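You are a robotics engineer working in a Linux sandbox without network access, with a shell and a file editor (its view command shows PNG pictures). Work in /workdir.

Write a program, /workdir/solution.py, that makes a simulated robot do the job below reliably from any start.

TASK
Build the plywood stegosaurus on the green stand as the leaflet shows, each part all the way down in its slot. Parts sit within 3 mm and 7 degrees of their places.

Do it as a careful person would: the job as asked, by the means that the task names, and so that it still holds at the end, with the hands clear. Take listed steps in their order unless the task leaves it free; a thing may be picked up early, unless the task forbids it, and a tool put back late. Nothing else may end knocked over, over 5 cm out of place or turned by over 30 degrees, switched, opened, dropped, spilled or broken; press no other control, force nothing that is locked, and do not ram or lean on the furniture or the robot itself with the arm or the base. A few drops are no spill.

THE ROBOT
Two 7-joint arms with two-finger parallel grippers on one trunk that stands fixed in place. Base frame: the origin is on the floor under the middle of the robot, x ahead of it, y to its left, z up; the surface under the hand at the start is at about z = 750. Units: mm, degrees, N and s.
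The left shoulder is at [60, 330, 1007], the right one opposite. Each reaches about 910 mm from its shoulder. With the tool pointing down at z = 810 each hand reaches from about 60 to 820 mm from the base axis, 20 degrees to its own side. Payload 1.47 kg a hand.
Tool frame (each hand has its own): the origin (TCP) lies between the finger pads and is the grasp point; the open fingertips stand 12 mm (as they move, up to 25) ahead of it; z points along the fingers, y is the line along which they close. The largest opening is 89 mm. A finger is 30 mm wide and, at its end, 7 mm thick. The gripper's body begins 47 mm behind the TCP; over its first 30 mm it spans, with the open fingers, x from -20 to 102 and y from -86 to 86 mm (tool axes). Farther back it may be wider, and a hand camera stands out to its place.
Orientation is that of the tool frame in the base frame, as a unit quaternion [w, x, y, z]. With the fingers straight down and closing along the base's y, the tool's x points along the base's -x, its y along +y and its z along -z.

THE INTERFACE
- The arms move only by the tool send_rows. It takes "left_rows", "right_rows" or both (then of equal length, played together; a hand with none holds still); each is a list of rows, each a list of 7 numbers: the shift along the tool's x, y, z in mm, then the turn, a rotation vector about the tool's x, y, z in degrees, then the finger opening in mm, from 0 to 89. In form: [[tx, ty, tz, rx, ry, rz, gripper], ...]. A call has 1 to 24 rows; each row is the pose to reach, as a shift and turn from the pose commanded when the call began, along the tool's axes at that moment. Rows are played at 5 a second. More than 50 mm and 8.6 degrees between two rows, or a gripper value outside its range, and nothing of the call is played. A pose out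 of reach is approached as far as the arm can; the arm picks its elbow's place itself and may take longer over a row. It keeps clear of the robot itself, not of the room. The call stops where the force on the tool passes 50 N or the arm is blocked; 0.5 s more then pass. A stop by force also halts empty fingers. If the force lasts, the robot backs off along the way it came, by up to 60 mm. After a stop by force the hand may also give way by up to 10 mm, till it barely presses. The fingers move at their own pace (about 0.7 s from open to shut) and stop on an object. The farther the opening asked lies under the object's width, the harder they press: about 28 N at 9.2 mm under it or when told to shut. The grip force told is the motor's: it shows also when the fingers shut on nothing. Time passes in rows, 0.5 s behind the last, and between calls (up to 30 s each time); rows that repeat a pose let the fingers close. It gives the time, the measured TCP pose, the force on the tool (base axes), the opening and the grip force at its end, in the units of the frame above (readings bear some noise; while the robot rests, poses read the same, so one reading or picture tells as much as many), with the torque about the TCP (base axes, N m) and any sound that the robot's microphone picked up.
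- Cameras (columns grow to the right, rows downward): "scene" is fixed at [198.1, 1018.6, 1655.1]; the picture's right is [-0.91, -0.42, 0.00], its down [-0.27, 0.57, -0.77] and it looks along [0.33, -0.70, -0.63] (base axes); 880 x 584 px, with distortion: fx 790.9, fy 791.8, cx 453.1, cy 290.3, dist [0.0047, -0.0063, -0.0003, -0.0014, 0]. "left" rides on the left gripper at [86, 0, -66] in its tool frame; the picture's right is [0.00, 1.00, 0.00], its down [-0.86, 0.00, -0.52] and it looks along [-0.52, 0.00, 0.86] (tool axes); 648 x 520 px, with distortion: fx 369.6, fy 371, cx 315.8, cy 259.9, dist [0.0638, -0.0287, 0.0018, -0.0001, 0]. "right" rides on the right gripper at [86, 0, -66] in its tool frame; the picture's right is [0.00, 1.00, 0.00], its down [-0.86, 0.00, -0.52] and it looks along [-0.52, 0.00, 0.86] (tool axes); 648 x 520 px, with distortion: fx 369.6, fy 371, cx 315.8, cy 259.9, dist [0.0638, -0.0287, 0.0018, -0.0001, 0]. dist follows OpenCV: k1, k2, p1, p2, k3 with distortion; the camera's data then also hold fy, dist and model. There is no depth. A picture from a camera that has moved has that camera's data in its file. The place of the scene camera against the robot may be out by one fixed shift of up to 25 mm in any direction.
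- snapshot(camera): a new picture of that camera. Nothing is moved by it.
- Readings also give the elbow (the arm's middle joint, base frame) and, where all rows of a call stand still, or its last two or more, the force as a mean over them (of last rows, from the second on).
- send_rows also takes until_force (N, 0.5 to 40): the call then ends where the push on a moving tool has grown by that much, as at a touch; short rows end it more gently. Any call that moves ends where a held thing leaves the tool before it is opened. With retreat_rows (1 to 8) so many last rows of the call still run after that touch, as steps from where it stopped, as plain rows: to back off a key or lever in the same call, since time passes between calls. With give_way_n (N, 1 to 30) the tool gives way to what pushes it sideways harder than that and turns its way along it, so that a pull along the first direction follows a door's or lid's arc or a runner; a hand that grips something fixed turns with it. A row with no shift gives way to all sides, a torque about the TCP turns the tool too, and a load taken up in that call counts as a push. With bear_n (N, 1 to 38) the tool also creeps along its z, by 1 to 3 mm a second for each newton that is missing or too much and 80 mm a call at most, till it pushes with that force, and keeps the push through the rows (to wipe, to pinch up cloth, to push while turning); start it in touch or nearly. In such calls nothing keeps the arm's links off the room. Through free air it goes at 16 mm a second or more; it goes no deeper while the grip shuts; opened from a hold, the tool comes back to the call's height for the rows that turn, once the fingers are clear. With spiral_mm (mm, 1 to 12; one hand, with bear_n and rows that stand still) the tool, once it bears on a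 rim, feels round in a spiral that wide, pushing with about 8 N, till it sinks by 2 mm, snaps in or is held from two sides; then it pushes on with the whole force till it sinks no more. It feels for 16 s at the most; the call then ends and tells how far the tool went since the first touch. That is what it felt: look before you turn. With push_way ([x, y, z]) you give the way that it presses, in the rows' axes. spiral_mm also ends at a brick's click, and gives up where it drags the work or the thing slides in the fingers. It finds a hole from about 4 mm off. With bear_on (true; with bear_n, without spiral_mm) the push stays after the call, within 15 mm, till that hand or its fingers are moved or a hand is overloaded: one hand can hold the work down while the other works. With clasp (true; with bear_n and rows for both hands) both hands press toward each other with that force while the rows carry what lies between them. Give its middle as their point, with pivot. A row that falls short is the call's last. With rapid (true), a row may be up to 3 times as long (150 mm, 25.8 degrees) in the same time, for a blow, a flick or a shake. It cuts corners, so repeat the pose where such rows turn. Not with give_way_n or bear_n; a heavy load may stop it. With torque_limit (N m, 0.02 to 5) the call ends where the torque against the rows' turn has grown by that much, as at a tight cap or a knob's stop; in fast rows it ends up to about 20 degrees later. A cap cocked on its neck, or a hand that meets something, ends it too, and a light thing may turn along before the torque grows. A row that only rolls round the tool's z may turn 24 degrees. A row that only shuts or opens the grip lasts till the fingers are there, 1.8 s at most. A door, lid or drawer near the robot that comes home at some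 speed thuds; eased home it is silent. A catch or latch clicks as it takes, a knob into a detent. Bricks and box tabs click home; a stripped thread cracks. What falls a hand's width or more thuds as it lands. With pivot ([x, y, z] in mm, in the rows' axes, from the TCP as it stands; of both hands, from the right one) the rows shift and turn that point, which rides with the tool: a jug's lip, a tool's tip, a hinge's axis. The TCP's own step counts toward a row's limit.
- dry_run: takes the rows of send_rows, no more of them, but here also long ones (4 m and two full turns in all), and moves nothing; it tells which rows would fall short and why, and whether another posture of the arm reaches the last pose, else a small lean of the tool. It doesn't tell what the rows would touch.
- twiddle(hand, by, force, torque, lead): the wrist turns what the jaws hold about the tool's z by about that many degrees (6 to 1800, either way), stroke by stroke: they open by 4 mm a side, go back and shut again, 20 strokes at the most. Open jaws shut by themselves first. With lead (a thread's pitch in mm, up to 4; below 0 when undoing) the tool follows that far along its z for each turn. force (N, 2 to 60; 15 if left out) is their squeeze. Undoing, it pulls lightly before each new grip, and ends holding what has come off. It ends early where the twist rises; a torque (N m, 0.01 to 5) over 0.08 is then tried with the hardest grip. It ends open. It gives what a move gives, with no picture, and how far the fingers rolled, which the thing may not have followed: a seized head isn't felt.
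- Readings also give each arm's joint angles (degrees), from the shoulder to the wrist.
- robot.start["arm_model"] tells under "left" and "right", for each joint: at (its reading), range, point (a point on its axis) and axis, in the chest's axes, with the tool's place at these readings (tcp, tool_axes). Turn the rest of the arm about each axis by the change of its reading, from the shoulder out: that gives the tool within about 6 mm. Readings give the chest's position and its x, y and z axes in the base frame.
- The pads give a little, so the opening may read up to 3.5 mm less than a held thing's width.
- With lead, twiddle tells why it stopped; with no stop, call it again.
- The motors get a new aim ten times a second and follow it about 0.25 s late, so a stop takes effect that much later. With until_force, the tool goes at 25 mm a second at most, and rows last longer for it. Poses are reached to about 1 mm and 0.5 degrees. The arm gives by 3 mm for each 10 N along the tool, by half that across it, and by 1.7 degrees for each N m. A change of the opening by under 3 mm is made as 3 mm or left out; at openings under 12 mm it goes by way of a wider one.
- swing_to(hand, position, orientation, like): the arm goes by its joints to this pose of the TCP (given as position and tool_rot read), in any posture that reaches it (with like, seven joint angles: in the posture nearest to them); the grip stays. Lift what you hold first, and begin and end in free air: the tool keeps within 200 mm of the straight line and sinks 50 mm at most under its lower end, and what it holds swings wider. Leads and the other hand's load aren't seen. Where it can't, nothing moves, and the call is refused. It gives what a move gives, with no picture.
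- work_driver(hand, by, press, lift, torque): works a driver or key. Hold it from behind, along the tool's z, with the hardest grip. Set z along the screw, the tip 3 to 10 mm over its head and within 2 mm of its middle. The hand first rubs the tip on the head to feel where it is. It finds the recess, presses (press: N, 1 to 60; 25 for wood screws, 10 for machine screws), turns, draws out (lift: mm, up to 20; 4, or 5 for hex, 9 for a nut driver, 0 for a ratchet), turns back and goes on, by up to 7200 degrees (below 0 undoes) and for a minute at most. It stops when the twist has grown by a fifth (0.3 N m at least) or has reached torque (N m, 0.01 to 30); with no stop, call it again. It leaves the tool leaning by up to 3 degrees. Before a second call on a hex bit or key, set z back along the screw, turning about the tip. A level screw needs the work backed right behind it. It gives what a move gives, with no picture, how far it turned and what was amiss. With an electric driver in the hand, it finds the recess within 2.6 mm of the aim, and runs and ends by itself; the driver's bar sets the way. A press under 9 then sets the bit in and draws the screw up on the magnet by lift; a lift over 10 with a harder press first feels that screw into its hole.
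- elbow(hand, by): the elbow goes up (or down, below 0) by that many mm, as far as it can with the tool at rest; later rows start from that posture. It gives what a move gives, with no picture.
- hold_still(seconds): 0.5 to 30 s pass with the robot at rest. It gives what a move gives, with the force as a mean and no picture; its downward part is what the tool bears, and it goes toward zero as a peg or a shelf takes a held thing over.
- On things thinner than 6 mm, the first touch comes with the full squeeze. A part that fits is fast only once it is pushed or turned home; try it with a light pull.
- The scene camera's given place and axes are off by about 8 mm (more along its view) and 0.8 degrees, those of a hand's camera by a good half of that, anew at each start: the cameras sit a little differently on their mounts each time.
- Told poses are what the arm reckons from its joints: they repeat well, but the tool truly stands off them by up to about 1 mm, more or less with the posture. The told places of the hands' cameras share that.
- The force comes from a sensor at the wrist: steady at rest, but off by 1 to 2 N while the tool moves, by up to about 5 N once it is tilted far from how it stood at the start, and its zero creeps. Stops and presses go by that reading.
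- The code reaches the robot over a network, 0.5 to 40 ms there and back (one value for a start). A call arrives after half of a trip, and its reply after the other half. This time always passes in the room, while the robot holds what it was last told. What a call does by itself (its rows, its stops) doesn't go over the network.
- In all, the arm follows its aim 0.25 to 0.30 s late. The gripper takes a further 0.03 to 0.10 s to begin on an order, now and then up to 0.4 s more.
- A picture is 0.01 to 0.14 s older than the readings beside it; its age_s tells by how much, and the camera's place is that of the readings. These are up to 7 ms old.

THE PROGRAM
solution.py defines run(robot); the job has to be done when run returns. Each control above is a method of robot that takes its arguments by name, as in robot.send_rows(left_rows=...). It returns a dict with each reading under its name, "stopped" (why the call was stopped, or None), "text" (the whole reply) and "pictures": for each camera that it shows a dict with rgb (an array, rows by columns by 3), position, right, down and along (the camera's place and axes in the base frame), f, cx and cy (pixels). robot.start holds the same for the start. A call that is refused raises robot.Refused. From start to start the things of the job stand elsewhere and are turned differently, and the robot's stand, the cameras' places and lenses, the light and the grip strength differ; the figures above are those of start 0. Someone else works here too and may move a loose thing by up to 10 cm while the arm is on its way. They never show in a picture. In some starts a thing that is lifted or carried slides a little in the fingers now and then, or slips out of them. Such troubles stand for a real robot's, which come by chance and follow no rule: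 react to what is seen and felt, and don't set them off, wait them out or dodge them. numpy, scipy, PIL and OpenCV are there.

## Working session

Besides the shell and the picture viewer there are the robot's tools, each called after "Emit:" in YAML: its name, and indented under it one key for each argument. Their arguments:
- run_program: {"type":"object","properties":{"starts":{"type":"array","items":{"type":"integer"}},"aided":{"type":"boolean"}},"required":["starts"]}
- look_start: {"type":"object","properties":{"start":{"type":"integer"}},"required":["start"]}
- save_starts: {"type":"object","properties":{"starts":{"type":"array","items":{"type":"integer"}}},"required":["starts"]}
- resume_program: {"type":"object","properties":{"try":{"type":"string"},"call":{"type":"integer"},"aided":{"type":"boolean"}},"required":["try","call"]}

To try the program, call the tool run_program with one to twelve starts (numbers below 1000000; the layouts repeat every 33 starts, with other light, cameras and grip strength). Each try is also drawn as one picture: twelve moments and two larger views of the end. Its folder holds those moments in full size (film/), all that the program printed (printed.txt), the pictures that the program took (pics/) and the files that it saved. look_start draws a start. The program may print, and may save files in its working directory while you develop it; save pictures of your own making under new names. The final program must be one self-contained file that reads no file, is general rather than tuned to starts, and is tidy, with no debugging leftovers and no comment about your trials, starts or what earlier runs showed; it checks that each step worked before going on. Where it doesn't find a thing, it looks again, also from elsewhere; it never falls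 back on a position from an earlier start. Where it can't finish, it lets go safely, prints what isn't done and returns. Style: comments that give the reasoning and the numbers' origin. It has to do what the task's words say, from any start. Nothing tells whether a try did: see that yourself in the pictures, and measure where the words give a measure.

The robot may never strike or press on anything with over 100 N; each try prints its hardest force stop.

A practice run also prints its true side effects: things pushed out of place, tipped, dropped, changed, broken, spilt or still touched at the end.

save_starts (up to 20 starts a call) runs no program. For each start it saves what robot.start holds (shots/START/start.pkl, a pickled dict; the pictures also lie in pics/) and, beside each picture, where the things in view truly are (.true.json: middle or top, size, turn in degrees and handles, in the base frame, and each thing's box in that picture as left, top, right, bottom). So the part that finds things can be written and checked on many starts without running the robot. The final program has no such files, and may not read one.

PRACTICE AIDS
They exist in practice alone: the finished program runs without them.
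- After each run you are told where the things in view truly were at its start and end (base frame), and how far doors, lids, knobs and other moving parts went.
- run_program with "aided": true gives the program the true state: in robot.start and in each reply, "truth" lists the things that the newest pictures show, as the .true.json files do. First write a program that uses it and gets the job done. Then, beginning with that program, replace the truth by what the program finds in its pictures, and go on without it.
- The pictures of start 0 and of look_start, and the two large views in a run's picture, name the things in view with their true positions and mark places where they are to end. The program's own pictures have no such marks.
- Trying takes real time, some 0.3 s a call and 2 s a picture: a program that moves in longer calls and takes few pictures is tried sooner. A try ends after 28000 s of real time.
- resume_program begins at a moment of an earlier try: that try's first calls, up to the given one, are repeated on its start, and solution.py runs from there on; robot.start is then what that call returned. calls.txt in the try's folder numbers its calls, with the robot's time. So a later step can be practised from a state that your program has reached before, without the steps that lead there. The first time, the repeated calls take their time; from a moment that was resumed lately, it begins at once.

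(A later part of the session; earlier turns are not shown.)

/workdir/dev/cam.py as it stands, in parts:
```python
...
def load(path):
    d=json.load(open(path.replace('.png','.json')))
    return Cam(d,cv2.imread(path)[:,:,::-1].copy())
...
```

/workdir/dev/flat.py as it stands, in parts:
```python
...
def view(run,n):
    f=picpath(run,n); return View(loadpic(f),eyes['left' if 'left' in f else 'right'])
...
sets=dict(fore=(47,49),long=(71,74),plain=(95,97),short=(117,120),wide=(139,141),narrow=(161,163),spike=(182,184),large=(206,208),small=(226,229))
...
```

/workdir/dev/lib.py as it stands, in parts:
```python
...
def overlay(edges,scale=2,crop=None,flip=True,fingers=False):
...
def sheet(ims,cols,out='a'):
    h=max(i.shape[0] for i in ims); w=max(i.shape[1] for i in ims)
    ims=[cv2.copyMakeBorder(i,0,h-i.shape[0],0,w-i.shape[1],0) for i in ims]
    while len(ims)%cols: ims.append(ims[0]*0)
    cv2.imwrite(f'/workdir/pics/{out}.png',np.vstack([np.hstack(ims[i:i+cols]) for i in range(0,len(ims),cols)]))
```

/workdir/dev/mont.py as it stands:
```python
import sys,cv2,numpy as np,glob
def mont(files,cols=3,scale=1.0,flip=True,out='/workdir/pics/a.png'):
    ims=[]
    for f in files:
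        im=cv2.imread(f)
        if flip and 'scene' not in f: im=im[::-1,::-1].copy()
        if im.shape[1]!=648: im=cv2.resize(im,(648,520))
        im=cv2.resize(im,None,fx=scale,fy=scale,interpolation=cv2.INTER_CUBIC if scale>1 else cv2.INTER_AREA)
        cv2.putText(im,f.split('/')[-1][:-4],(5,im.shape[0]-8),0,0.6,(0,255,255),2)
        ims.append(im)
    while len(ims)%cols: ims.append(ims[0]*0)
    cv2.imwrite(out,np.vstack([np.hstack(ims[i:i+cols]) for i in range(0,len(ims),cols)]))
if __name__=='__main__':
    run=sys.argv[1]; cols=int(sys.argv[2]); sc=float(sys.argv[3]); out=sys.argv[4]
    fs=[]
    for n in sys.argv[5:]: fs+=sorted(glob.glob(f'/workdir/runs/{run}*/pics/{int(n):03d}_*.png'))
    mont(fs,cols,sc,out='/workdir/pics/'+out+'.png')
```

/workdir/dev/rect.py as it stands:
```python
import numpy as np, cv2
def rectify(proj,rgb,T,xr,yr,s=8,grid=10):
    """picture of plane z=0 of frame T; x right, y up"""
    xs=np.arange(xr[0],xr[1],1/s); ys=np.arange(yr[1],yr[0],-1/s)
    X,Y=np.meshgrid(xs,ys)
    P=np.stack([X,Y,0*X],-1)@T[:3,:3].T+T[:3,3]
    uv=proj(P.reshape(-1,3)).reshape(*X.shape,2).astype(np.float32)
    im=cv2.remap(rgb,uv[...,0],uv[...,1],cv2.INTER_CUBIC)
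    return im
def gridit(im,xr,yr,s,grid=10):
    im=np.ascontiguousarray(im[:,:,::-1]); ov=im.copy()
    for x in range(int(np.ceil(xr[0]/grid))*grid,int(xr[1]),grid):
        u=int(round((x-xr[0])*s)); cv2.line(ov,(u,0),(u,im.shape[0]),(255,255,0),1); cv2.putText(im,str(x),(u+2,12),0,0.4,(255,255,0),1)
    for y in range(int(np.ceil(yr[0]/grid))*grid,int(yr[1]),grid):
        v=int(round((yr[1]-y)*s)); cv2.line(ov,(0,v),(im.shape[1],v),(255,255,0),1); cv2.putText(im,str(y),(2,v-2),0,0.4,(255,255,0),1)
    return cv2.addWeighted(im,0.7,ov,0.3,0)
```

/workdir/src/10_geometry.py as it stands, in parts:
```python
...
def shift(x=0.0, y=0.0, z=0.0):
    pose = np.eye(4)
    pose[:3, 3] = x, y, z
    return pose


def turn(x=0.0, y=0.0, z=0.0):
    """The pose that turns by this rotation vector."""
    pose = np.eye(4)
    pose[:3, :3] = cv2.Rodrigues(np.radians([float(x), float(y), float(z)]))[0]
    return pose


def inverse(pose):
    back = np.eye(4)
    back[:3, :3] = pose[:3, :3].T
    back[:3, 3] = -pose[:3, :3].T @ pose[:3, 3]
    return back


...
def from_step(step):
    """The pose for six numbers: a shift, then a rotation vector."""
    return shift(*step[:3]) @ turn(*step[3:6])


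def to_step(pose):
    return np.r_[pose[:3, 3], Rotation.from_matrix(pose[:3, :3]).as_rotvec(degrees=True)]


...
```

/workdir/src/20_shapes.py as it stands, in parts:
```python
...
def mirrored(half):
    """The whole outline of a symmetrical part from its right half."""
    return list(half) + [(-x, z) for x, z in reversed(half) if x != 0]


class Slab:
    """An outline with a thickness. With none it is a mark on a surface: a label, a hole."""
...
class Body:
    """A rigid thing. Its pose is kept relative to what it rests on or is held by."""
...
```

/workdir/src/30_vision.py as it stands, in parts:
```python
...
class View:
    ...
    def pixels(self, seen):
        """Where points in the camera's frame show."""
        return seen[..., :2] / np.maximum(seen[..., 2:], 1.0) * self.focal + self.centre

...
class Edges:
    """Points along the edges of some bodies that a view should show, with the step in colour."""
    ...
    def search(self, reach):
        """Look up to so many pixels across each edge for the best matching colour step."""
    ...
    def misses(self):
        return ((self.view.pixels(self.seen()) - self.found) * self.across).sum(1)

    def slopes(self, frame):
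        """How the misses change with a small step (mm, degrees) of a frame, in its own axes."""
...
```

View /workdir/pics/a.png

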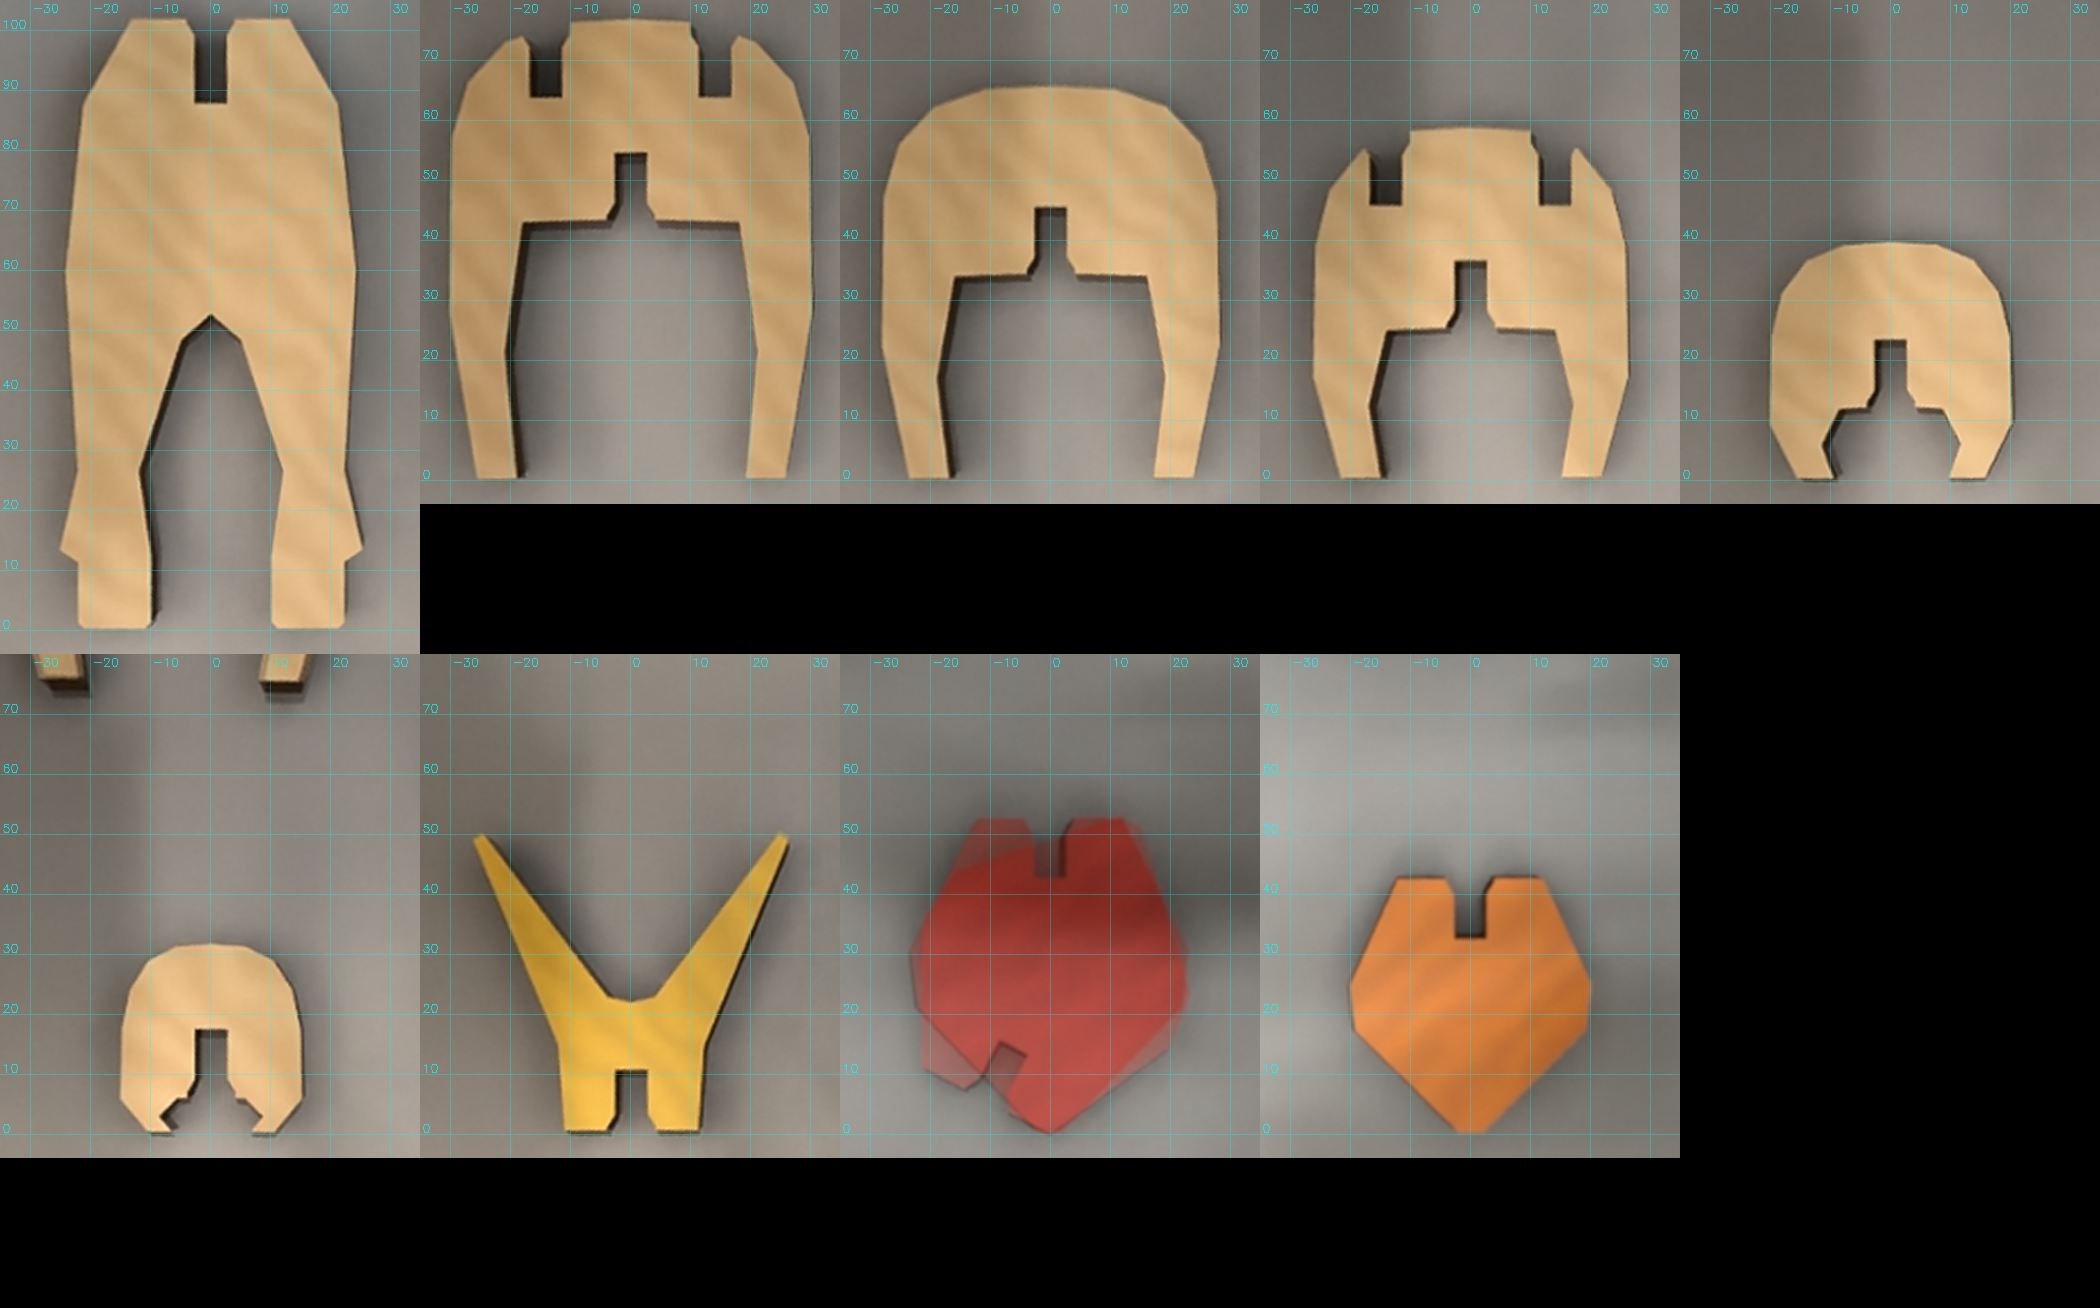

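```bash
cd /workdir && cat > dev/shapefit.py <<'EOF'
"""fit shape parameters + free frames to views"""
def attach(edges,body):
    """for each sample of this body: corner indices and share"""
    C=[];pairs=[];o=0
    for sl in body.slabs:
        n=len(sl.outline); C.append(sl.corners())
        for i in range(n):
            j=(i+1)%n; pairs+=[(o+i,o+j),(o+n+i,o+n+j),(o+i,o+n+i)]
        o+=2*n
    C=np.vstack(C); pairs=np.array(pairs); A,B=C[pairs[:,0]],C[pairs[:,1]]
    idx=np.flatnonzero(edges.owner==edges.bodies.index(body)); P=edges.local[idx]
    D=B-A; s=np.clip(((P[:,None]-A)*D).sum(-1)/((D*D).sum(-1)+1e-9),0,1)
    d=np.linalg.norm(A+s[...,None]*D-P[:,None],axis=-1); k=d.argmin(1) if len(P) else np.zeros(0,int)
    return idx,pairs[k],s[np.arange(len(P)),k]
def shapefit(views,body,build,p,sig,free,scene=(),others=(),reaches=(6,4,3,2,2),spacing=2.0,pre=None):
    p=np.array(p,float); p0=p.copy(); sig=np.broadcast_to(np.array(sig,float),p.shape)+1e-6
    frames=list(free); before=[f.local.copy() for f in frames]; lee=np.maximum(np.concatenate([free[f] for f in frames]+[[]]),1e-4)
    corners=lambda q:np.vstack([s.corners() for s in build(q)])
    for reach in reaches:
        body.slabs=build(p)
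        E=[Edges(v,[body]+list(others),scene,spacing) for v in views]
        for e in E: e.search(reach)
        att=[attach(e,body) for e in E]
        for width in (0.6,0.4,0.3,0.25):
            width=max(width*reach,0.6)
            C=corners(p); dC=np.array([(corners(p+0.01*np.eye(len(p))[i])-C)/0.01 for i in range(len(p))])
            N=np.diag(np.r_[sig,lee]**-2.); g=N@np.concatenate([p-p0]+[to_step(inverse(b)@f.local) for b,f in zip(before,frames)])
            for e,(idx,pr,s) in zip(E,att):
                e.local[idx]=C[pr[:,0]]*(1-s[:,None])+C[pr[:,1]]*s[:,None]
                m=e.misses(); w=e.strength*e.trust/(1+(m/width)**2)**2
                J0=np.zeros((len(m),len(p)))
                push=e.slopes(body)[idx,:3]
                J0[idx]=((dC[:,pr[:,0]]*(1-s[:,None])+dC[:,pr[:,1]]*s[:,None])*push).sum(-1).T
                J=np.hstack([J0]+[e.slopes(f) for f in frames]); N+=J.T@(J*w[:,None]); g+=J.T@(w*m)
            st=-np.linalg.solve(N,g); p+=st[:len(p)]
            for f,x in zip(frames,st[len(p):].reshape(-1,6)): f.local=f.local@from_step(x)
    body.slabs=build(p); E=[Edges(v,[body]+list(others),scene,spacing) for v in views]
    for e in E: e.search(2)
    return p,np.sqrt(np.diag(np.linalg.inv(N)))[:len(p)],E
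def cropto(e,m=15):
    px=e.view.pixels(e.seen()); return (max(px[:,0].min()-m,0),px[:,0].max()+m,max(px[:,1].min()-m,0),px[:,1].max()+m)
EOF
cat > dev/flat2.py <<'EOF'
__name__='x'
exec(open('/workdir/dev/flat.py').read()); exec(open('/workdir/dev/shapefit.py').read())
H=dict(
fore=[(0,52),(5,48),(12,26),(10,11),(10,1),(11,0),(21,0),(22,1),(22,11),(25,13),(22,26),(24,60),(21,87),(13,101),(4,101),(2.8,98.5),(2.8,87),(0,87)],
long=[(0,54),(2.8,54),(2.8,46),(4,43.3),(18,43),(21,21),(19,0),(26,0),(30,28),(30,56),(27,66),(21,72.5),(18,73.5),(16.8,71.5),(16.8,63.5),(11.2,63.5),(11.2,73.5),(10,76),(0,76.3)],
plain=[(0,45),(2.8,45),(2.8,37),(4,34.3),(16,34),(19,17),(17,0),(24,0),(28,22),(28,47),(25,56),(19.5,62),(11,64.8),(0,65.3)],
short=[(0,36),(2.8,36),(2.8,28),(4,25.3),(14,25),(17,12),(15,0),(22,0),(26,17),(26,38),(23.5,48),(18,54.8),(16.8,53.5),(16.8,45.5),(11.2,45.5),(11.2,55.5),(10,58),(0,58.3)],
wide=[(0,23),(2.8,23),(2.8,15),(4,12.2),(8.5,12),(11.5,6),(10,0),(16,0),(20,9),(20,23),(18,31),(14,36),(8,38.7),(0,39.2)],
narrow=[(0,17),(2.8,17),(2.8,9),(4,6.2),(5.5,6),(8.5,3),(6.5,0),(11,0),(15,6),(15,17),(13.5,24),(10.5,28.5),(6,30.8),(0,31.3)],
spike=[(0,10.5),(2.8,10.5),(2.8,2.5),(4,0),(11,0),(12,14),(26,48),(24.5,49),(4,22.5),(0,21.7)],
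small=[(0,10),(2.8,10),(2.8,2.5),(4,0),(12,0),(20,18),(19,25),(2,42),(0,42)],
large=[(0,10),(2.8,10),(2.8,2.5),(4,0),(12,0),(23,22),(22,31),(2,52),(0,52)])
poses=pickle.load(open('/workdir/dev/flatposes.pkl','rb')); ims=[]
for name,h in H.items():
    h=np.array(h,float); col=dict(spike='yellow',small='orange',large='red').get(name,'wood')
    build=lambda p:[Slab(mirrored([(0 if a[0]==0 else x,z) for a,(x,z) in zip(h,p.reshape(-1,2))]),-2.5,2.5,UPRIGHT,col,'edge' if col=='wood' else col)]
    T=poses[name][0][1]
    if name in('small','large'): T=T@shift(0,h[:,1].max()+.6)@turn(z=180)
    b=Body(name,build(h.ravel()),local=T@shift(0,0.3,-2.5)@turn(x=-90))
    vs=[view(9,n) for n in sets[name]]
    free={b:[2,0,2,0,2,0]}
    for v in vs: free[v.tool]=[1,1,1,.1,.1,.1]
    f=Fit(vs,[b],[],free,(8,4,3))
    sig=np.where(h==0,0,0.5).ravel()
    p,sd,E=shapefit(vs,b,build,h.ravel(),sig,free,reaches=(3,2,2))
    print(name,[tuple(np.round(q,1).tolist()) for q in p.reshape(-1,2)])
    print('   ',[to_step(inverse(o)@v.tool.local)[:3] for o,v in zip(f.before[1:],vs)],[round(1.48*np.median(abs(e.misses()[e.strength>0])),2) for e in E])
    ims.append(overlay(E[1],2.2,cropto(E[1])))
sheet(ims,5)
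EOF
cd dev && python3 flat2.py; python3 - <<'EOF'
import json,glob
seen={}
for f in sorted(glob.glob('/workdir/shots/0/pics/*.true.json')):
    d=json.load(open(f))
    print(f, type(d))
    for t in (d if isinstance(d,list) else d.get('things',[]))[:20]: print('  ',t)
EOF
```

```text
fore [(0.0, 52.1), (5.0, 47.9), (12.0, 26.1), (9.9, 11.2), (10.0, 1.0), (11.0, -0.0), (21.0, 0.0), (22.0, 1.0), (22.0, 11.0), (25.0, 13.0), (22.1, 26.0), (24.0, 59.8), (21.0, 87.0), (13.0, 101.0), (4.2, 101.0), (2.8, 98.4), (2.8, 87.0), (0.0, 87.0)]
    [array([-0.13,  0.03,  0.45]), array([-0.14,  0.07,  0.82])] [np.float64(0.12), np.float64(0.09)]
long [(0.0, 54.2), (2.7, 54.2), (2.7, 46.1), (4.2, 43.1), (18.1, 42.7), (21.1, 21.1), (19.1, -0.0), (25.6, 0.0), (30.1, 27.9), (29.8, 56.2), (27.0, 65.9), (20.9, 72.5), (17.9, 73.6), (16.8, 71.6), (16.9, 63.3), (11.3, 63.3), (11.2, 73.5), (10.0, 75.9), (0.0, 76.4)]
    [array([-0.24, -0.18,  0.06]), array([ 0.28, -0.12,  0.26])] [np.float64(0.15), np.float64(0.13)]
plain [(0.0, 45.2), (2.7, 45.2), (2.8, 37.0), (4.2, 34.0), (16.1, 33.7), (19.1, 16.8), (17.1, 0.0), (23.6, 0.0), (28.1, 22.1), (27.8, 47.0), (25.1, 55.9), (19.4, 61.9), (10.9, 64.8), (0.0, 65.4)]
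    [array([-0.01, -0.25, -0.54]), array([ 0.35, -0.05,  0.08])] [np.float64(0.13), np.float64(0.12)]
short [(0.0, 36.2), (2.8, 36.2), (2.7, 28.1), (4.3, 25.0), (14.1, 24.7), (17.1, 12.1), (15.1, -0.0), (21.6, 0.0), (26.1, 17.0), (25.8, 38.1), (23.5, 47.9), (17.9, 54.8), (16.8, 53.6), (16.8, 45.4), (11.3, 45.4), (11.2, 55.5), (9.9, 57.8), (0.0, 58.4)]
    [array([ 0.32, -0.35,  0.  ]), array([0.2 , 0.52, 0.22])] [np.float64(0.12), np.float64(0.13)]
wide [(0.0, 23.1), (2.7, 23.1), (2.8, 15.0), (4.2, 11.9), (8.5, 11.7), (11.6, 5.8), (9.7, -0.0), (15.6, 0.0), (20.1, 9.0), (19.8, 23.1), (18.0, 30.9), (14.0, 36.1), (8.0, 38.7), (0.0, 39.3)]
    [array([ 0.17, -0.21,  0.1 ]), array([0.11, 0.36, 0.25])] [np.float64(0.14), np.float64(0.09)]
narrow [(0.0, 17.1), (2.8, 17.2), (2.8, 9.0), (4.1, 6.3), (5.4, 5.9), (8.7, 2.7), (6.6, 0.0), (10.8, 0.0), (15.1, 5.8), (14.9, 17.0), (13.4, 23.9), (10.4, 28.5), (5.9, 30.8), (0.0, 31.3)]
    [array([-0.11, -0.18, -0.34]), array([ 0.32, -0.1 ,  0.06])] [np.float64(0.11), np.float64(0.09)]
spike [(0.0, 10.2), (2.7, 10.2), (2.8, 2.6), (4.2, 0.0), (11.0, 0.0), (12.0, 14.1), (26.1, 48.1), (24.6, 49.2), (4.0, 22.1), (0.0, 21.2)]
    [array([ 0.38, -0.15,  0.12]), array([-0.05,  0.58,  0.52])] [np.float64(0.07), np.float64(0.09)]
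small [(0.0, 10.0), (2.7, 10.0), (2.7, 2.6), (4.2, 0.0), (12.0, -0.0), (20.0, 17.8), (19.0, 25.2), (2.0, 42.0), (0.0, 42.0)]
    [array([ 0.41, -0.58,  1.03]), array([0.17, 1.08, 0.89])] [np.float64(0.11), np.float64(0.07)]
large [(0.0, 10.1), (2.8, 10.1), (2.8, 2.6), (4.2, -0.0), (11.9, -0.0), (22.9, 22.0), (22.0, 31.2), (1.9, 52.0), (0.0, 52.1)]
    [array([-0.24, -0.2 ,  1.08]), array([-0.08,  0.22,  1.12])] [np.float64(0.17), np.float64(0.12)]
/workdir/shots/0/pics/000_left.true.json <class 'dict'>
   {'name': 'model stand', 'centre': [561.0, 109.0, 760.0], 'size': [270.0, 110.0, 20.0], 'yaw': -54.0, 'tilt': 0, 'foot_top_z': [750.0, 770.0], 'box': [173, 142, 406, 329]}
   {'name': 'hind leg frame', 'centre': [769.0, 478.0, 815.0], 'size': [64.0, 5.0, 115.0], 'yaw': -3.0, 'tilt': 0, 'foot_top_z': [758.0, 873.0], 'box': [561, 366, 622, 468]}
   {'name': 'foreleg frame', 'centre': [765.0, 398.0, 808.0], 'size': [50.0, 5.0, 101.0], 'yaw': -3.0, 'tilt': 0, 'foot_top_z': [758.0, 859.0]}
   {'name': 'short rib', 'centre': [579.0, 368.0, 787.0], 'size': [52.0, 5.0, 58.0], 'yaw': -3.0, 'tilt': 0, 'foot_top_z': [758.0, 816.0], 'box': [506, 243, 544, 301]}
   {'name': 'small back plate', 'centre': [588.0, -224.0, 779.0], 'size': [40.0, 5.0, 42.0], 'yaw': -98.0, 'tilt': 0, 'foot_top_z': [758.0, 800.0], 'box': [-19, 269, 4, 287]}
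   {'name': 'small back plate', 'centre': [627.0, -310.0, 779.0], 'size': [40.0, 5.0, 42.0], 'yaw': -98.0, 'tilt': 0, 'foot_top_z': [758.0, 800.0]}
   {'name': 'plain rib', 'centre': [678.0, 483.0, 790.0], 'size': [56.0, 5.0, 65.0], 'yaw': -3.0, 'tilt': 0, 'foot_top_z': [758.0, 823.0], 'box': [578, 312, 628, 375]}
   {'name': 'long rib', 'centre': [767.0, 438.0, 796.0], 'size': [60.0, 5.0, 76.0], 'yaw': -3.0, 'tilt': 0, 'foot_top_z': [758.0, 834.0], 'box': [532, 363, 564, 408]}
   {'name': 'large back plate', 'centre': [577.0, -304.0, 784.0], 'size': [46.0, 5.0, 52.0], 'yaw': -98.0, 'tilt': 0, 'foot_top_z': [758.0, 810.0]}
   {'name': 'large back plate', 'centre': [687.0, -238.0, 784.0], 'size': [46.0, 5.0, 52.0], 'yaw': -98.0, 'tilt': 0, 'foot_top_z': [758.0, 810.0], 'box': [-20, 335, 26, 366]}
   {'name': 'plain rib', 'centre': [762.0, 358.0, 790.0], 'size': [56.0, 5.0, 65.0], 'yaw': -3.0, 'tilt': 0, 'foot_top_z': [758.0, 823.0]}
   {'name': 'short rib', 'centre': [675.0, 443.0, 787.0], 'size': [52.0, 5.0, 58.0], 'yaw': -3.0, 'tilt': 0, 'foot_top_z': [758.0, 816.0], 'box': [545, 312, 586, 367]}
   {'name': 'small back plate', 'centre': [638.0, -231.0, 779.0], 'size': [40.0, 5.0, 42.0], 'yaw': -98.0, 'tilt': 0, 'foot_top_z': [758.0, 800.0], 'box': [-20, 303, 16, 327]}
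   {'name': 'small back plate', 'centre': [676.0, -317.0, 779.0], 'size': [40.0, 5.0, 42.0], 'yaw': -98.0, 'tilt': 0, 'foot_top_z': [758.0, 800.0]}
   {'name': 'wide bone ring', 'centre': [581.0, 408.0, 777.0], 'size': [40.0, 5.0, 39.0], 'yaw': -3.0, 'tilt': 0, 'foot_top_z': [758.0, 797.0], 'box': [542, 249, 572, 289]}
   {'name': 'wide bone ring', 'centre': [671.0, 363.0, 777.0], 'size': [40.0, 5.0, 39.0], 'yaw': -3.0, 'tilt': 0, 'foot_top_z': [758.0, 797.0], 'box': [484, 312, 505, 334]}
/workdir/shots/0/pics/000_right.true.json <class 'dict'>
   {'name': 'model stand', 'centre': [561.0, 109.0, 760.0], 'size': [270.0, 110.0, 20.0], 'yaw': -54.0, 'tilt': 0, 'foot_top_z': [750.0, 770.0], 'box': [528, 193, 651, 332]}
   {'name': 'hind leg frame', 'centre': [769.0, 478.0, 815.0], 'size': [64.0, 5.0, 115.0], 'yaw': -3.0, 'tilt': 0, 'foot_top_z': [758.0, 873.0]}
   {'name': 'foreleg frame', 'centre': [765.0, 398.0, 808.0], 'size': [50.0, 5.0, 101.0], 'yaw': -3.0, 'tilt': 0, 'foot_top_z': [758.0, 859.0]}
   {'name': 'short rib', 'centre': [579.0, 368.0, 787.0], 'size': [52.0, 5.0, 58.0], 'yaw': -3.0, 'tilt': 0, 'foot_top_z': [758.0, 816.0]}
   {'name': 'small back plate', 'centre': [588.0, -224.0, 779.0], 'size': [40.0, 5.0, 42.0], 'yaw': -98.0, 'tilt': 0, 'foot_top_z': [758.0, 800.0], 'box': [302, 258, 345, 285]}
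   {'name': 'small back plate', 'centre': [627.0, -310.0, 779.0], 'size': [40.0, 5.0, 42.0], 'yaw': -98.0, 'tilt': 0, 'foot_top_z': [758.0, 800.0], 'box': [214, 292, 256, 321]}
   {'name': 'plain rib', 'centre': [678.0, 483.0, 790.0], 'size': [56.0, 5.0, 65.0], 'yaw': -3.0, 'tilt': 0, 'foot_top_z': [758.0, 823.0]}
   {'name': 'long rib', 'centre': [767.0, 438.0, 796.0], 'size': [60.0, 5.0, 76.0], 'yaw': -3.0, 'tilt': 0, 'foot_top_z': [758.0, 834.0]}
   {'name': 'large back plate', 'centre': [577.0, -304.0, 784.0], 'size': [46.0, 5.0, 52.0], 'yaw': -98.0, 'tilt': 0, 'foot_top_z': [758.0, 810.0], 'box': [208, 249, 262, 283]}
   {'name': 'large back plate', 'centre': [687.0, -238.0, 784.0], 'size': [46.0, 5.0, 52.0], 'yaw': -98.0, 'tilt': 0, 'foot_top_z': [758.0, 810.0], 'box': [288, 337, 332, 374]}
   {'name': 'plain rib', 'centre': [762.0, 358.0, 790.0], 'size': [56.0, 5.0, 65.0], 'yaw': -3.0, 'tilt': 0, 'foot_top_z': [758.0, 823.0]}
   {'name': 'short rib', 'centre': [675.0, 443.0, 787.0], 'size': [52.0, 5.0, 58.0], 'yaw': -3.0, 'tilt': 0, 'foot_top_z': [758.0, 816.0]}
   {'name': 'small back plate', 'centre': [638.0, -231.0, 779.0], 'size': [40.0, 5.0, 42.0], 'yaw': -98.0, 'tilt': 0, 'foot_top_z': [758.0, 800.0], 'box': [296, 300, 337, 329]}
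   {'name': 'small back plate', 'centre': [676.0, -317.0, 779.0], 'size': [40.0, 5.0, 42.0], 'yaw': -98.0, 'tilt': 0, 'foot_top_z': [758.0, 800.0], 'box': [214, 330, 254, 359]}
   {'name': 'wide bone ring', 'centre': [581.0, 408.0, 777.0], 'size': [40.0, 5.0, 39.0], 'yaw': -3.0, 'tilt': 0, 'foot_top_z': [758.0, 797.0]}
   {'name': 'wide bone ring', 'centre': [671.0, 363.0, 777.0], 'size': [40.0, 5.0, 39.0], 'yaw': -3.0, 'tilt': 0, 'foot_top_z': [758.0, 797.0]}
/workdir/shots/0/pics/000_scene.true.json <class 'dict'>
   {'name': 'model stand', 'centre': [561.0, 109.0, 760.0], 'size': [270.0, 110.0, 20.0], 'yaw': -54.0, 'tilt': 0, 'foot_top_z': [750.0, 770.0], 'box': [458, 269, 553, 389]}
   {'name': 'hind leg frame', 'centre': [769.0, 478.0, 815.0], 'size': [64.0, 5.0, 115.0], 'yaw': -3.0, 'tilt': 0, 'foot_top_z': [758.0, 873.0], 'box': [237, 382, 284, 449]}
   {'name': 'foreleg frame', 'centre': [765.0, 398.0, 808.0], 'size': [50.0, 5.0, 101.0], 'yaw': -3.0, 'tilt': 0, 'foot_top_z': [758.0, 859.0], 'box': [280, 354, 315, 410]}
   {'name': 'short rib', 'centre': [579.0, 368.0, 787.0], 'size': [52.0, 5.0, 58.0], 'yaw': -3.0, 'tilt': 0, 'foot_top_z': [758.0, 816.0], 'box': [404, 402, 437, 437]}
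   {'name': 'small back plate', 'centre': [588.0, -224.0, 779.0], 'size': [40.0, 5.0, 42.0], 'yaw': -98.0, 'tilt': 0, 'foot_top_z': [758.0, 800.0], 'box': [551, 198, 559, 219]}
   {'name': 'small back plate', 'centre': [627.0, -310.0, 779.0], 'size': [40.0, 5.0, 42.0], 'yaw': -98.0, 'tilt': 0, 'foot_top_z': [758.0, 800.0], 'box': [548, 173, 559, 192]}
   {'name': 'plain rib', 'centre': [678.0, 483.0, 790.0], 'size': [56.0, 5.0, 65.0], 'yaw': -3.0, 'tilt': 0, 'foot_top_z': [758.0, 823.0], 'box': [297, 433, 335, 474]}
   {'name': 'long rib', 'centre': [767.0, 438.0, 796.0], 'size': [60.0, 5.0, 76.0], 'yaw': -3.0, 'tilt': 0, 'foot_top_z': [758.0, 834.0], 'box': [261, 384, 300, 430]}
   {'name': 'large back plate', 'centre': [577.0, -304.0, 784.0], 'size': [46.0, 5.0, 52.0], 'yaw': -98.0, 'tilt': 0, 'foot_top_z': [758.0, 810.0], 'box': [572, 183, 580, 194]}
   {'name': 'large back plate', 'centre': [687.0, -238.0, 784.0], 'size': [46.0, 5.0, 52.0], 'yaw': -98.0, 'tilt': 0, 'foot_top_z': [758.0, 810.0], 'box': [506, 179, 520, 204]}
   {'name': 'plain rib', 'centre': [762.0, 358.0, 790.0], 'size': [56.0, 5.0, 65.0], 'yaw': -3.0, 'tilt': 0, 'foot_top_z': [758.0, 823.0], 'box': [298, 355, 332, 392]}
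   {'name': 'short rib', 'centre': [675.0, 443.0, 787.0], 'size': [52.0, 5.0, 58.0], 'yaw': -3.0, 'tilt': 0, 'foot_top_z': [758.0, 816.0], 'box': [317, 417, 351, 453]}
   {'name': 'small back plate', 'centre': [638.0, -231.0, 779.0], 'size': [40.0, 5.0, 42.0], 'yaw': -98.0, 'tilt': 0, 'foot_top_z': [758.0, 800.0], 'box': [529, 191, 540, 211]}
   {'name': 'small back plate', 'centre': [676.0, -317.0, 779.0], 'size': [40.0, 5.0, 42.0], 'yaw': -98.0, 'tilt': 0, 'foot_top_z': [758.0, 800.0], 'box': [526, 165, 538, 185]}
   {'name': 'wide bone ring', 'centre': [581.0, 408.0, 777.0], 'size': [40.0, 5.0, 39.0], 'yaw': -3.0, 'tilt': 0, 'foot_top_z': [758.0, 797.0], 'box': [392, 431, 419, 456]}
   {'name': 'wide bone ring', 'centre': [671.0, 363.0, 777.0], 'size': [40.0, 5.0, 39.0], 'yaw': -3.0, 'tilt': 0, 'foot_top_z': [758.0, 797.0], 'box': [354, 389, 380, 412]}
```

View /workdir/pics/a.png

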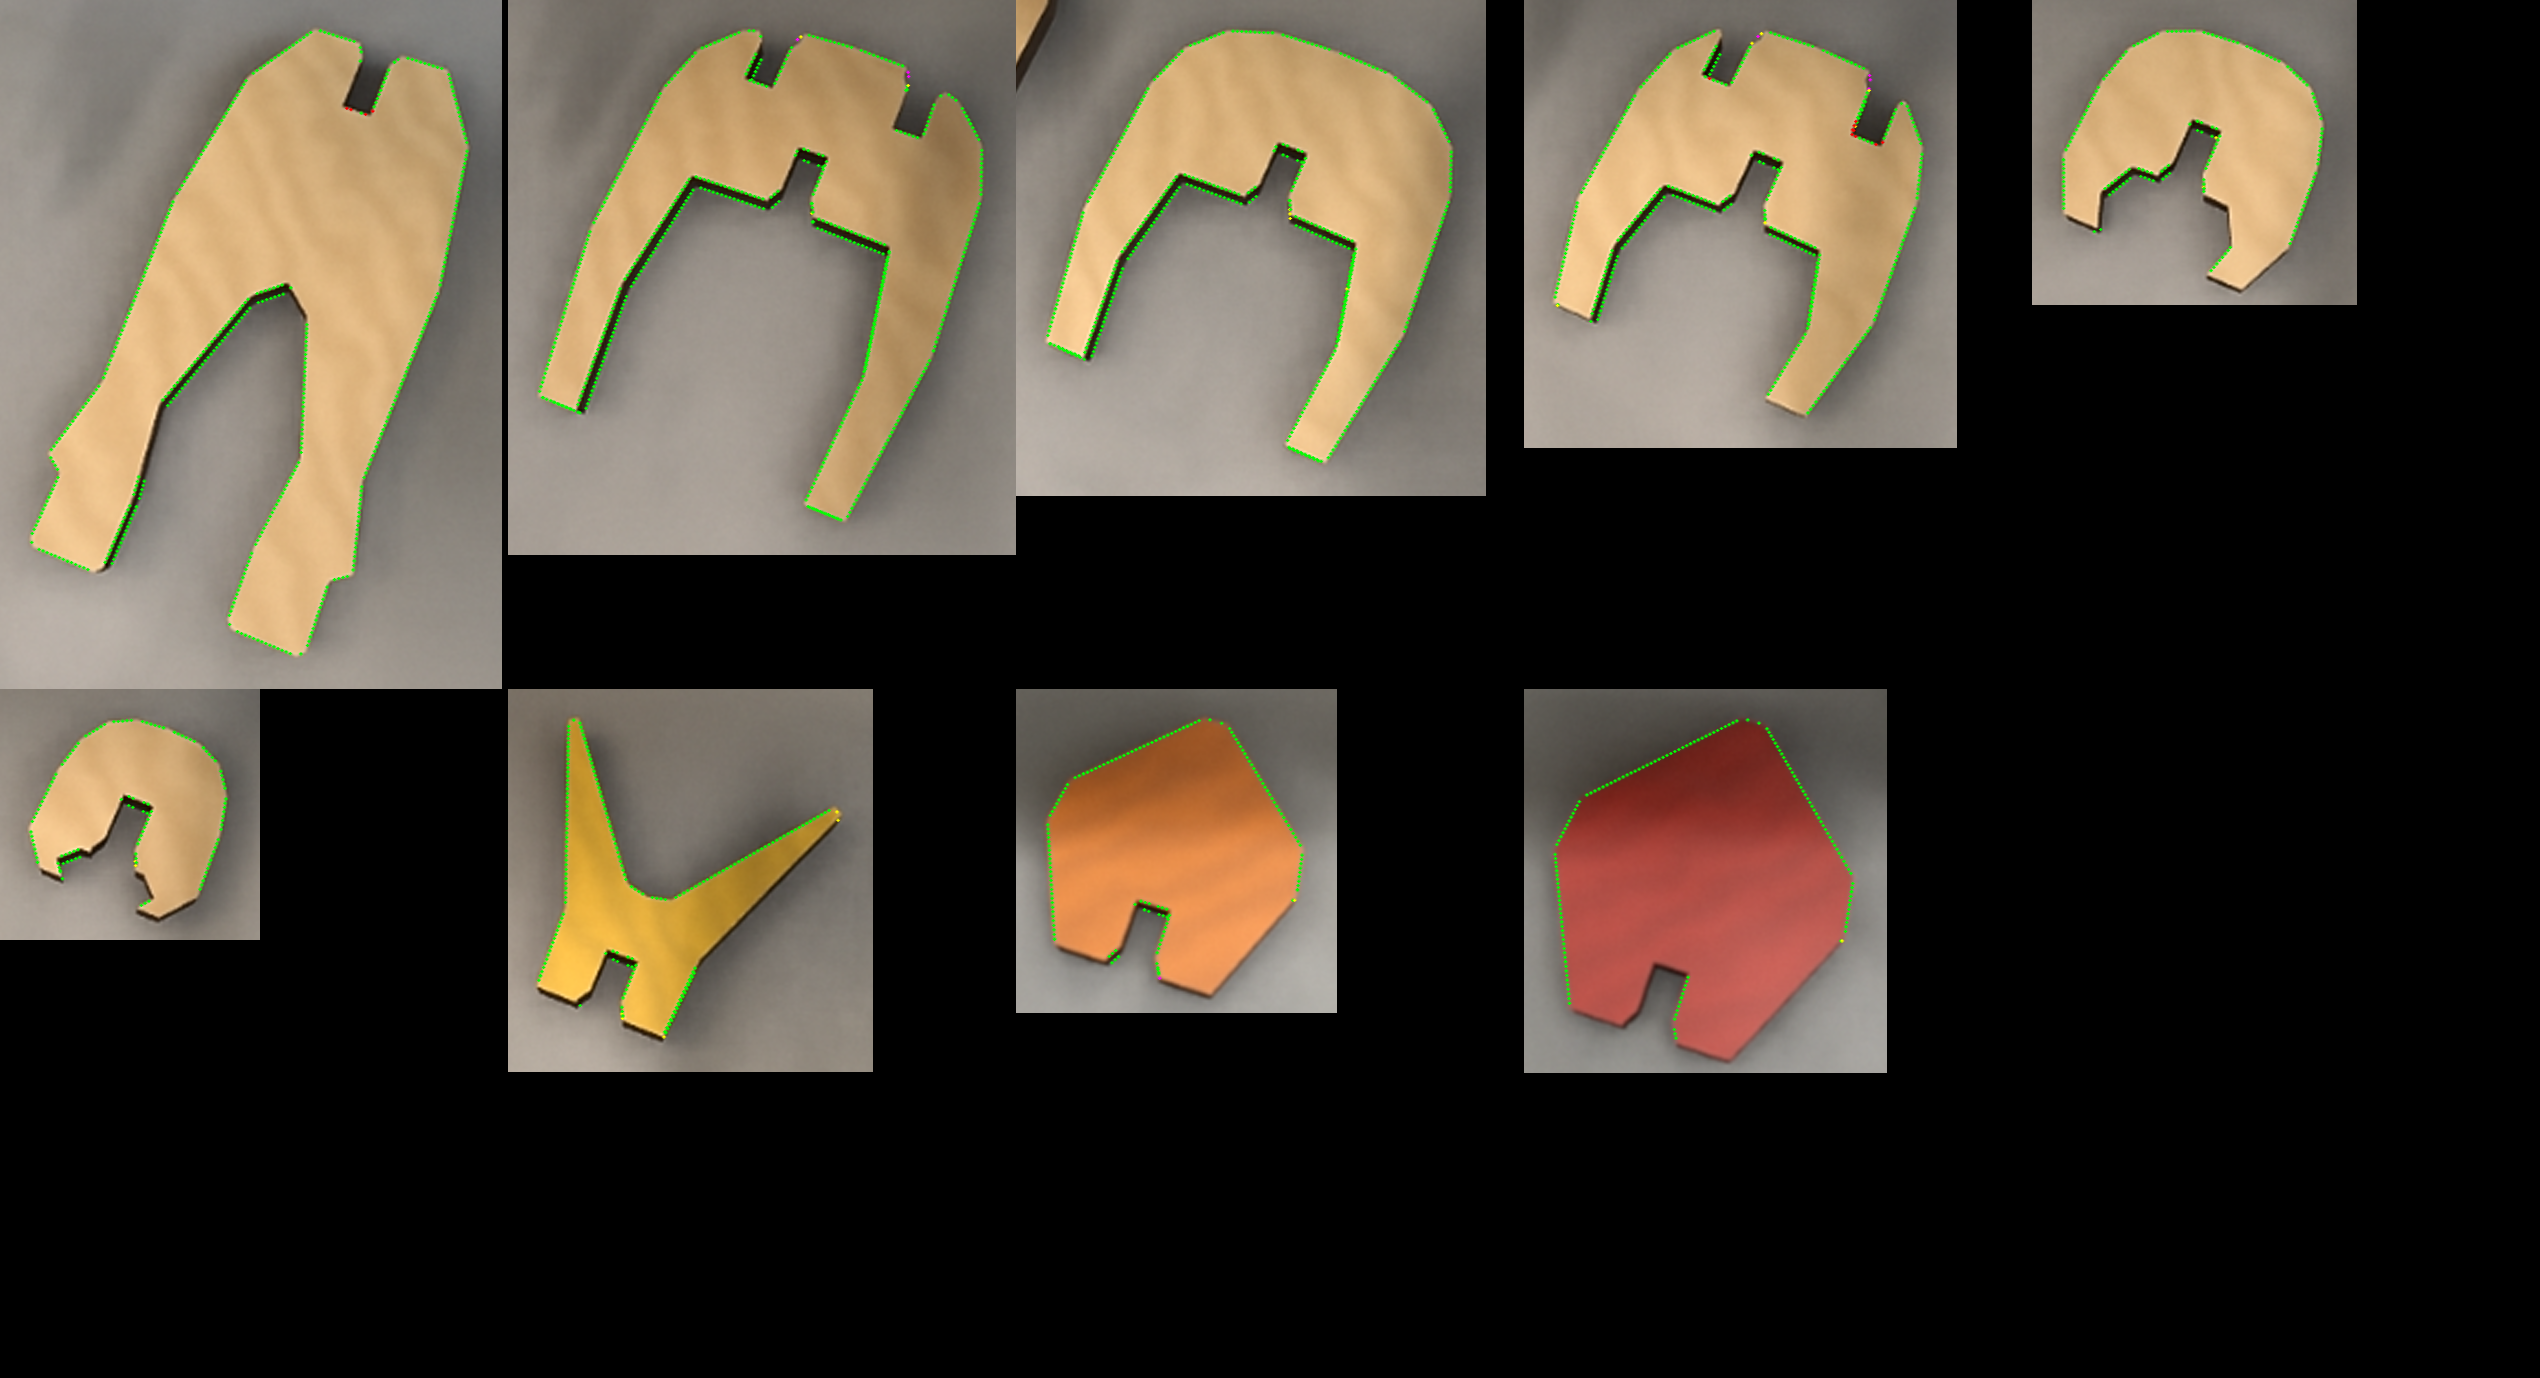

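```bash
cd /workdir && python3 dev/mont.py 005 3 1.0 a 14 16 19 22 52 54 && python3 dev/mont.py 009 4 0.8 b 233 238 247 249 251 253 256 258 260
```

```text
(no output)
```

View /workdir/pics/a.png

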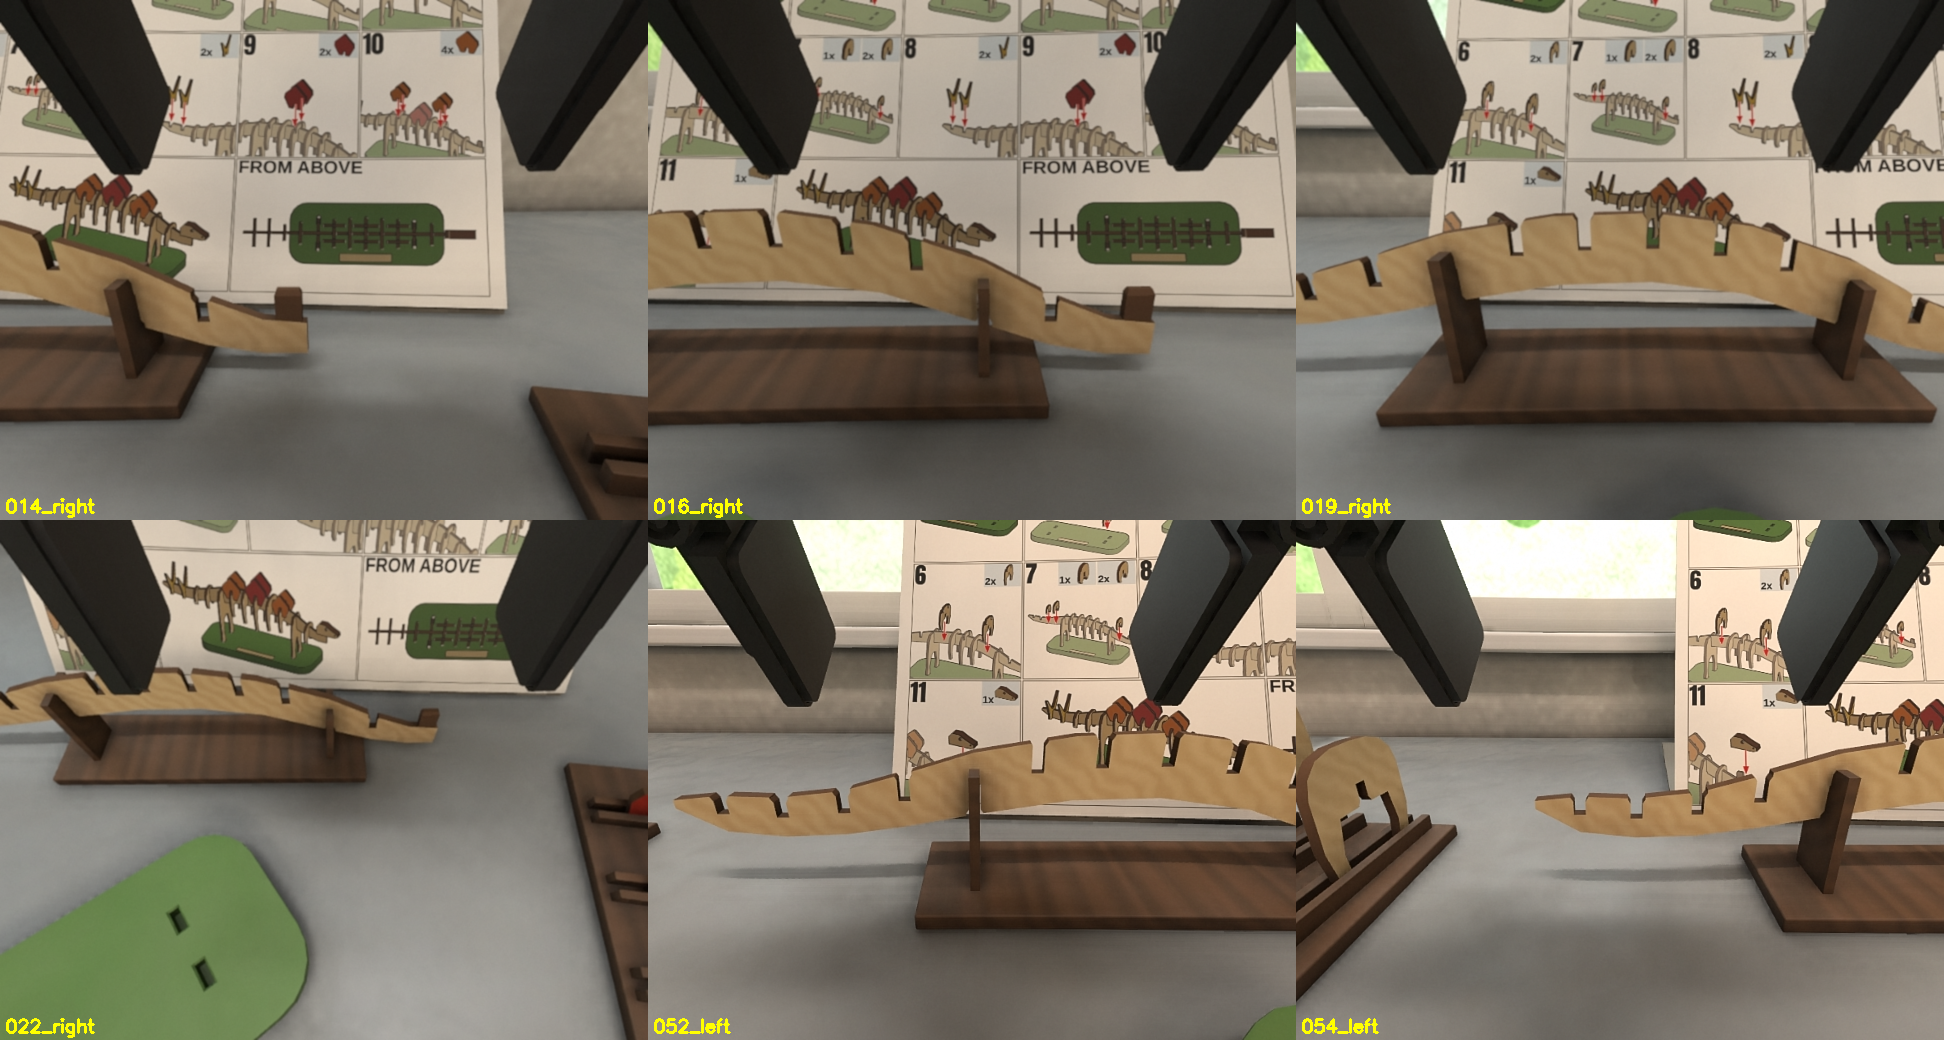

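```bash
cd /workdir/dev && cat > bb.py <<'EOF'
__name__='x'
exec(open('/workdir/dev/flat.py').read())
T=shift(747.5,60,758)@turn(z=-90)@turn(x=90)
ims=[]
for n,xr in ((54,(-220,-40)),(52,(-150,30)),(19,(-90,90)),(16,(0,180))):
    v=view(5,n); ims.append(gridit(rectify(v.project,v.rgb,T,xr,(0,75),6),xr,(0,75),6))
sheet(ims,2)
EOF
python3 bb.py
```

```text
(no output)
```

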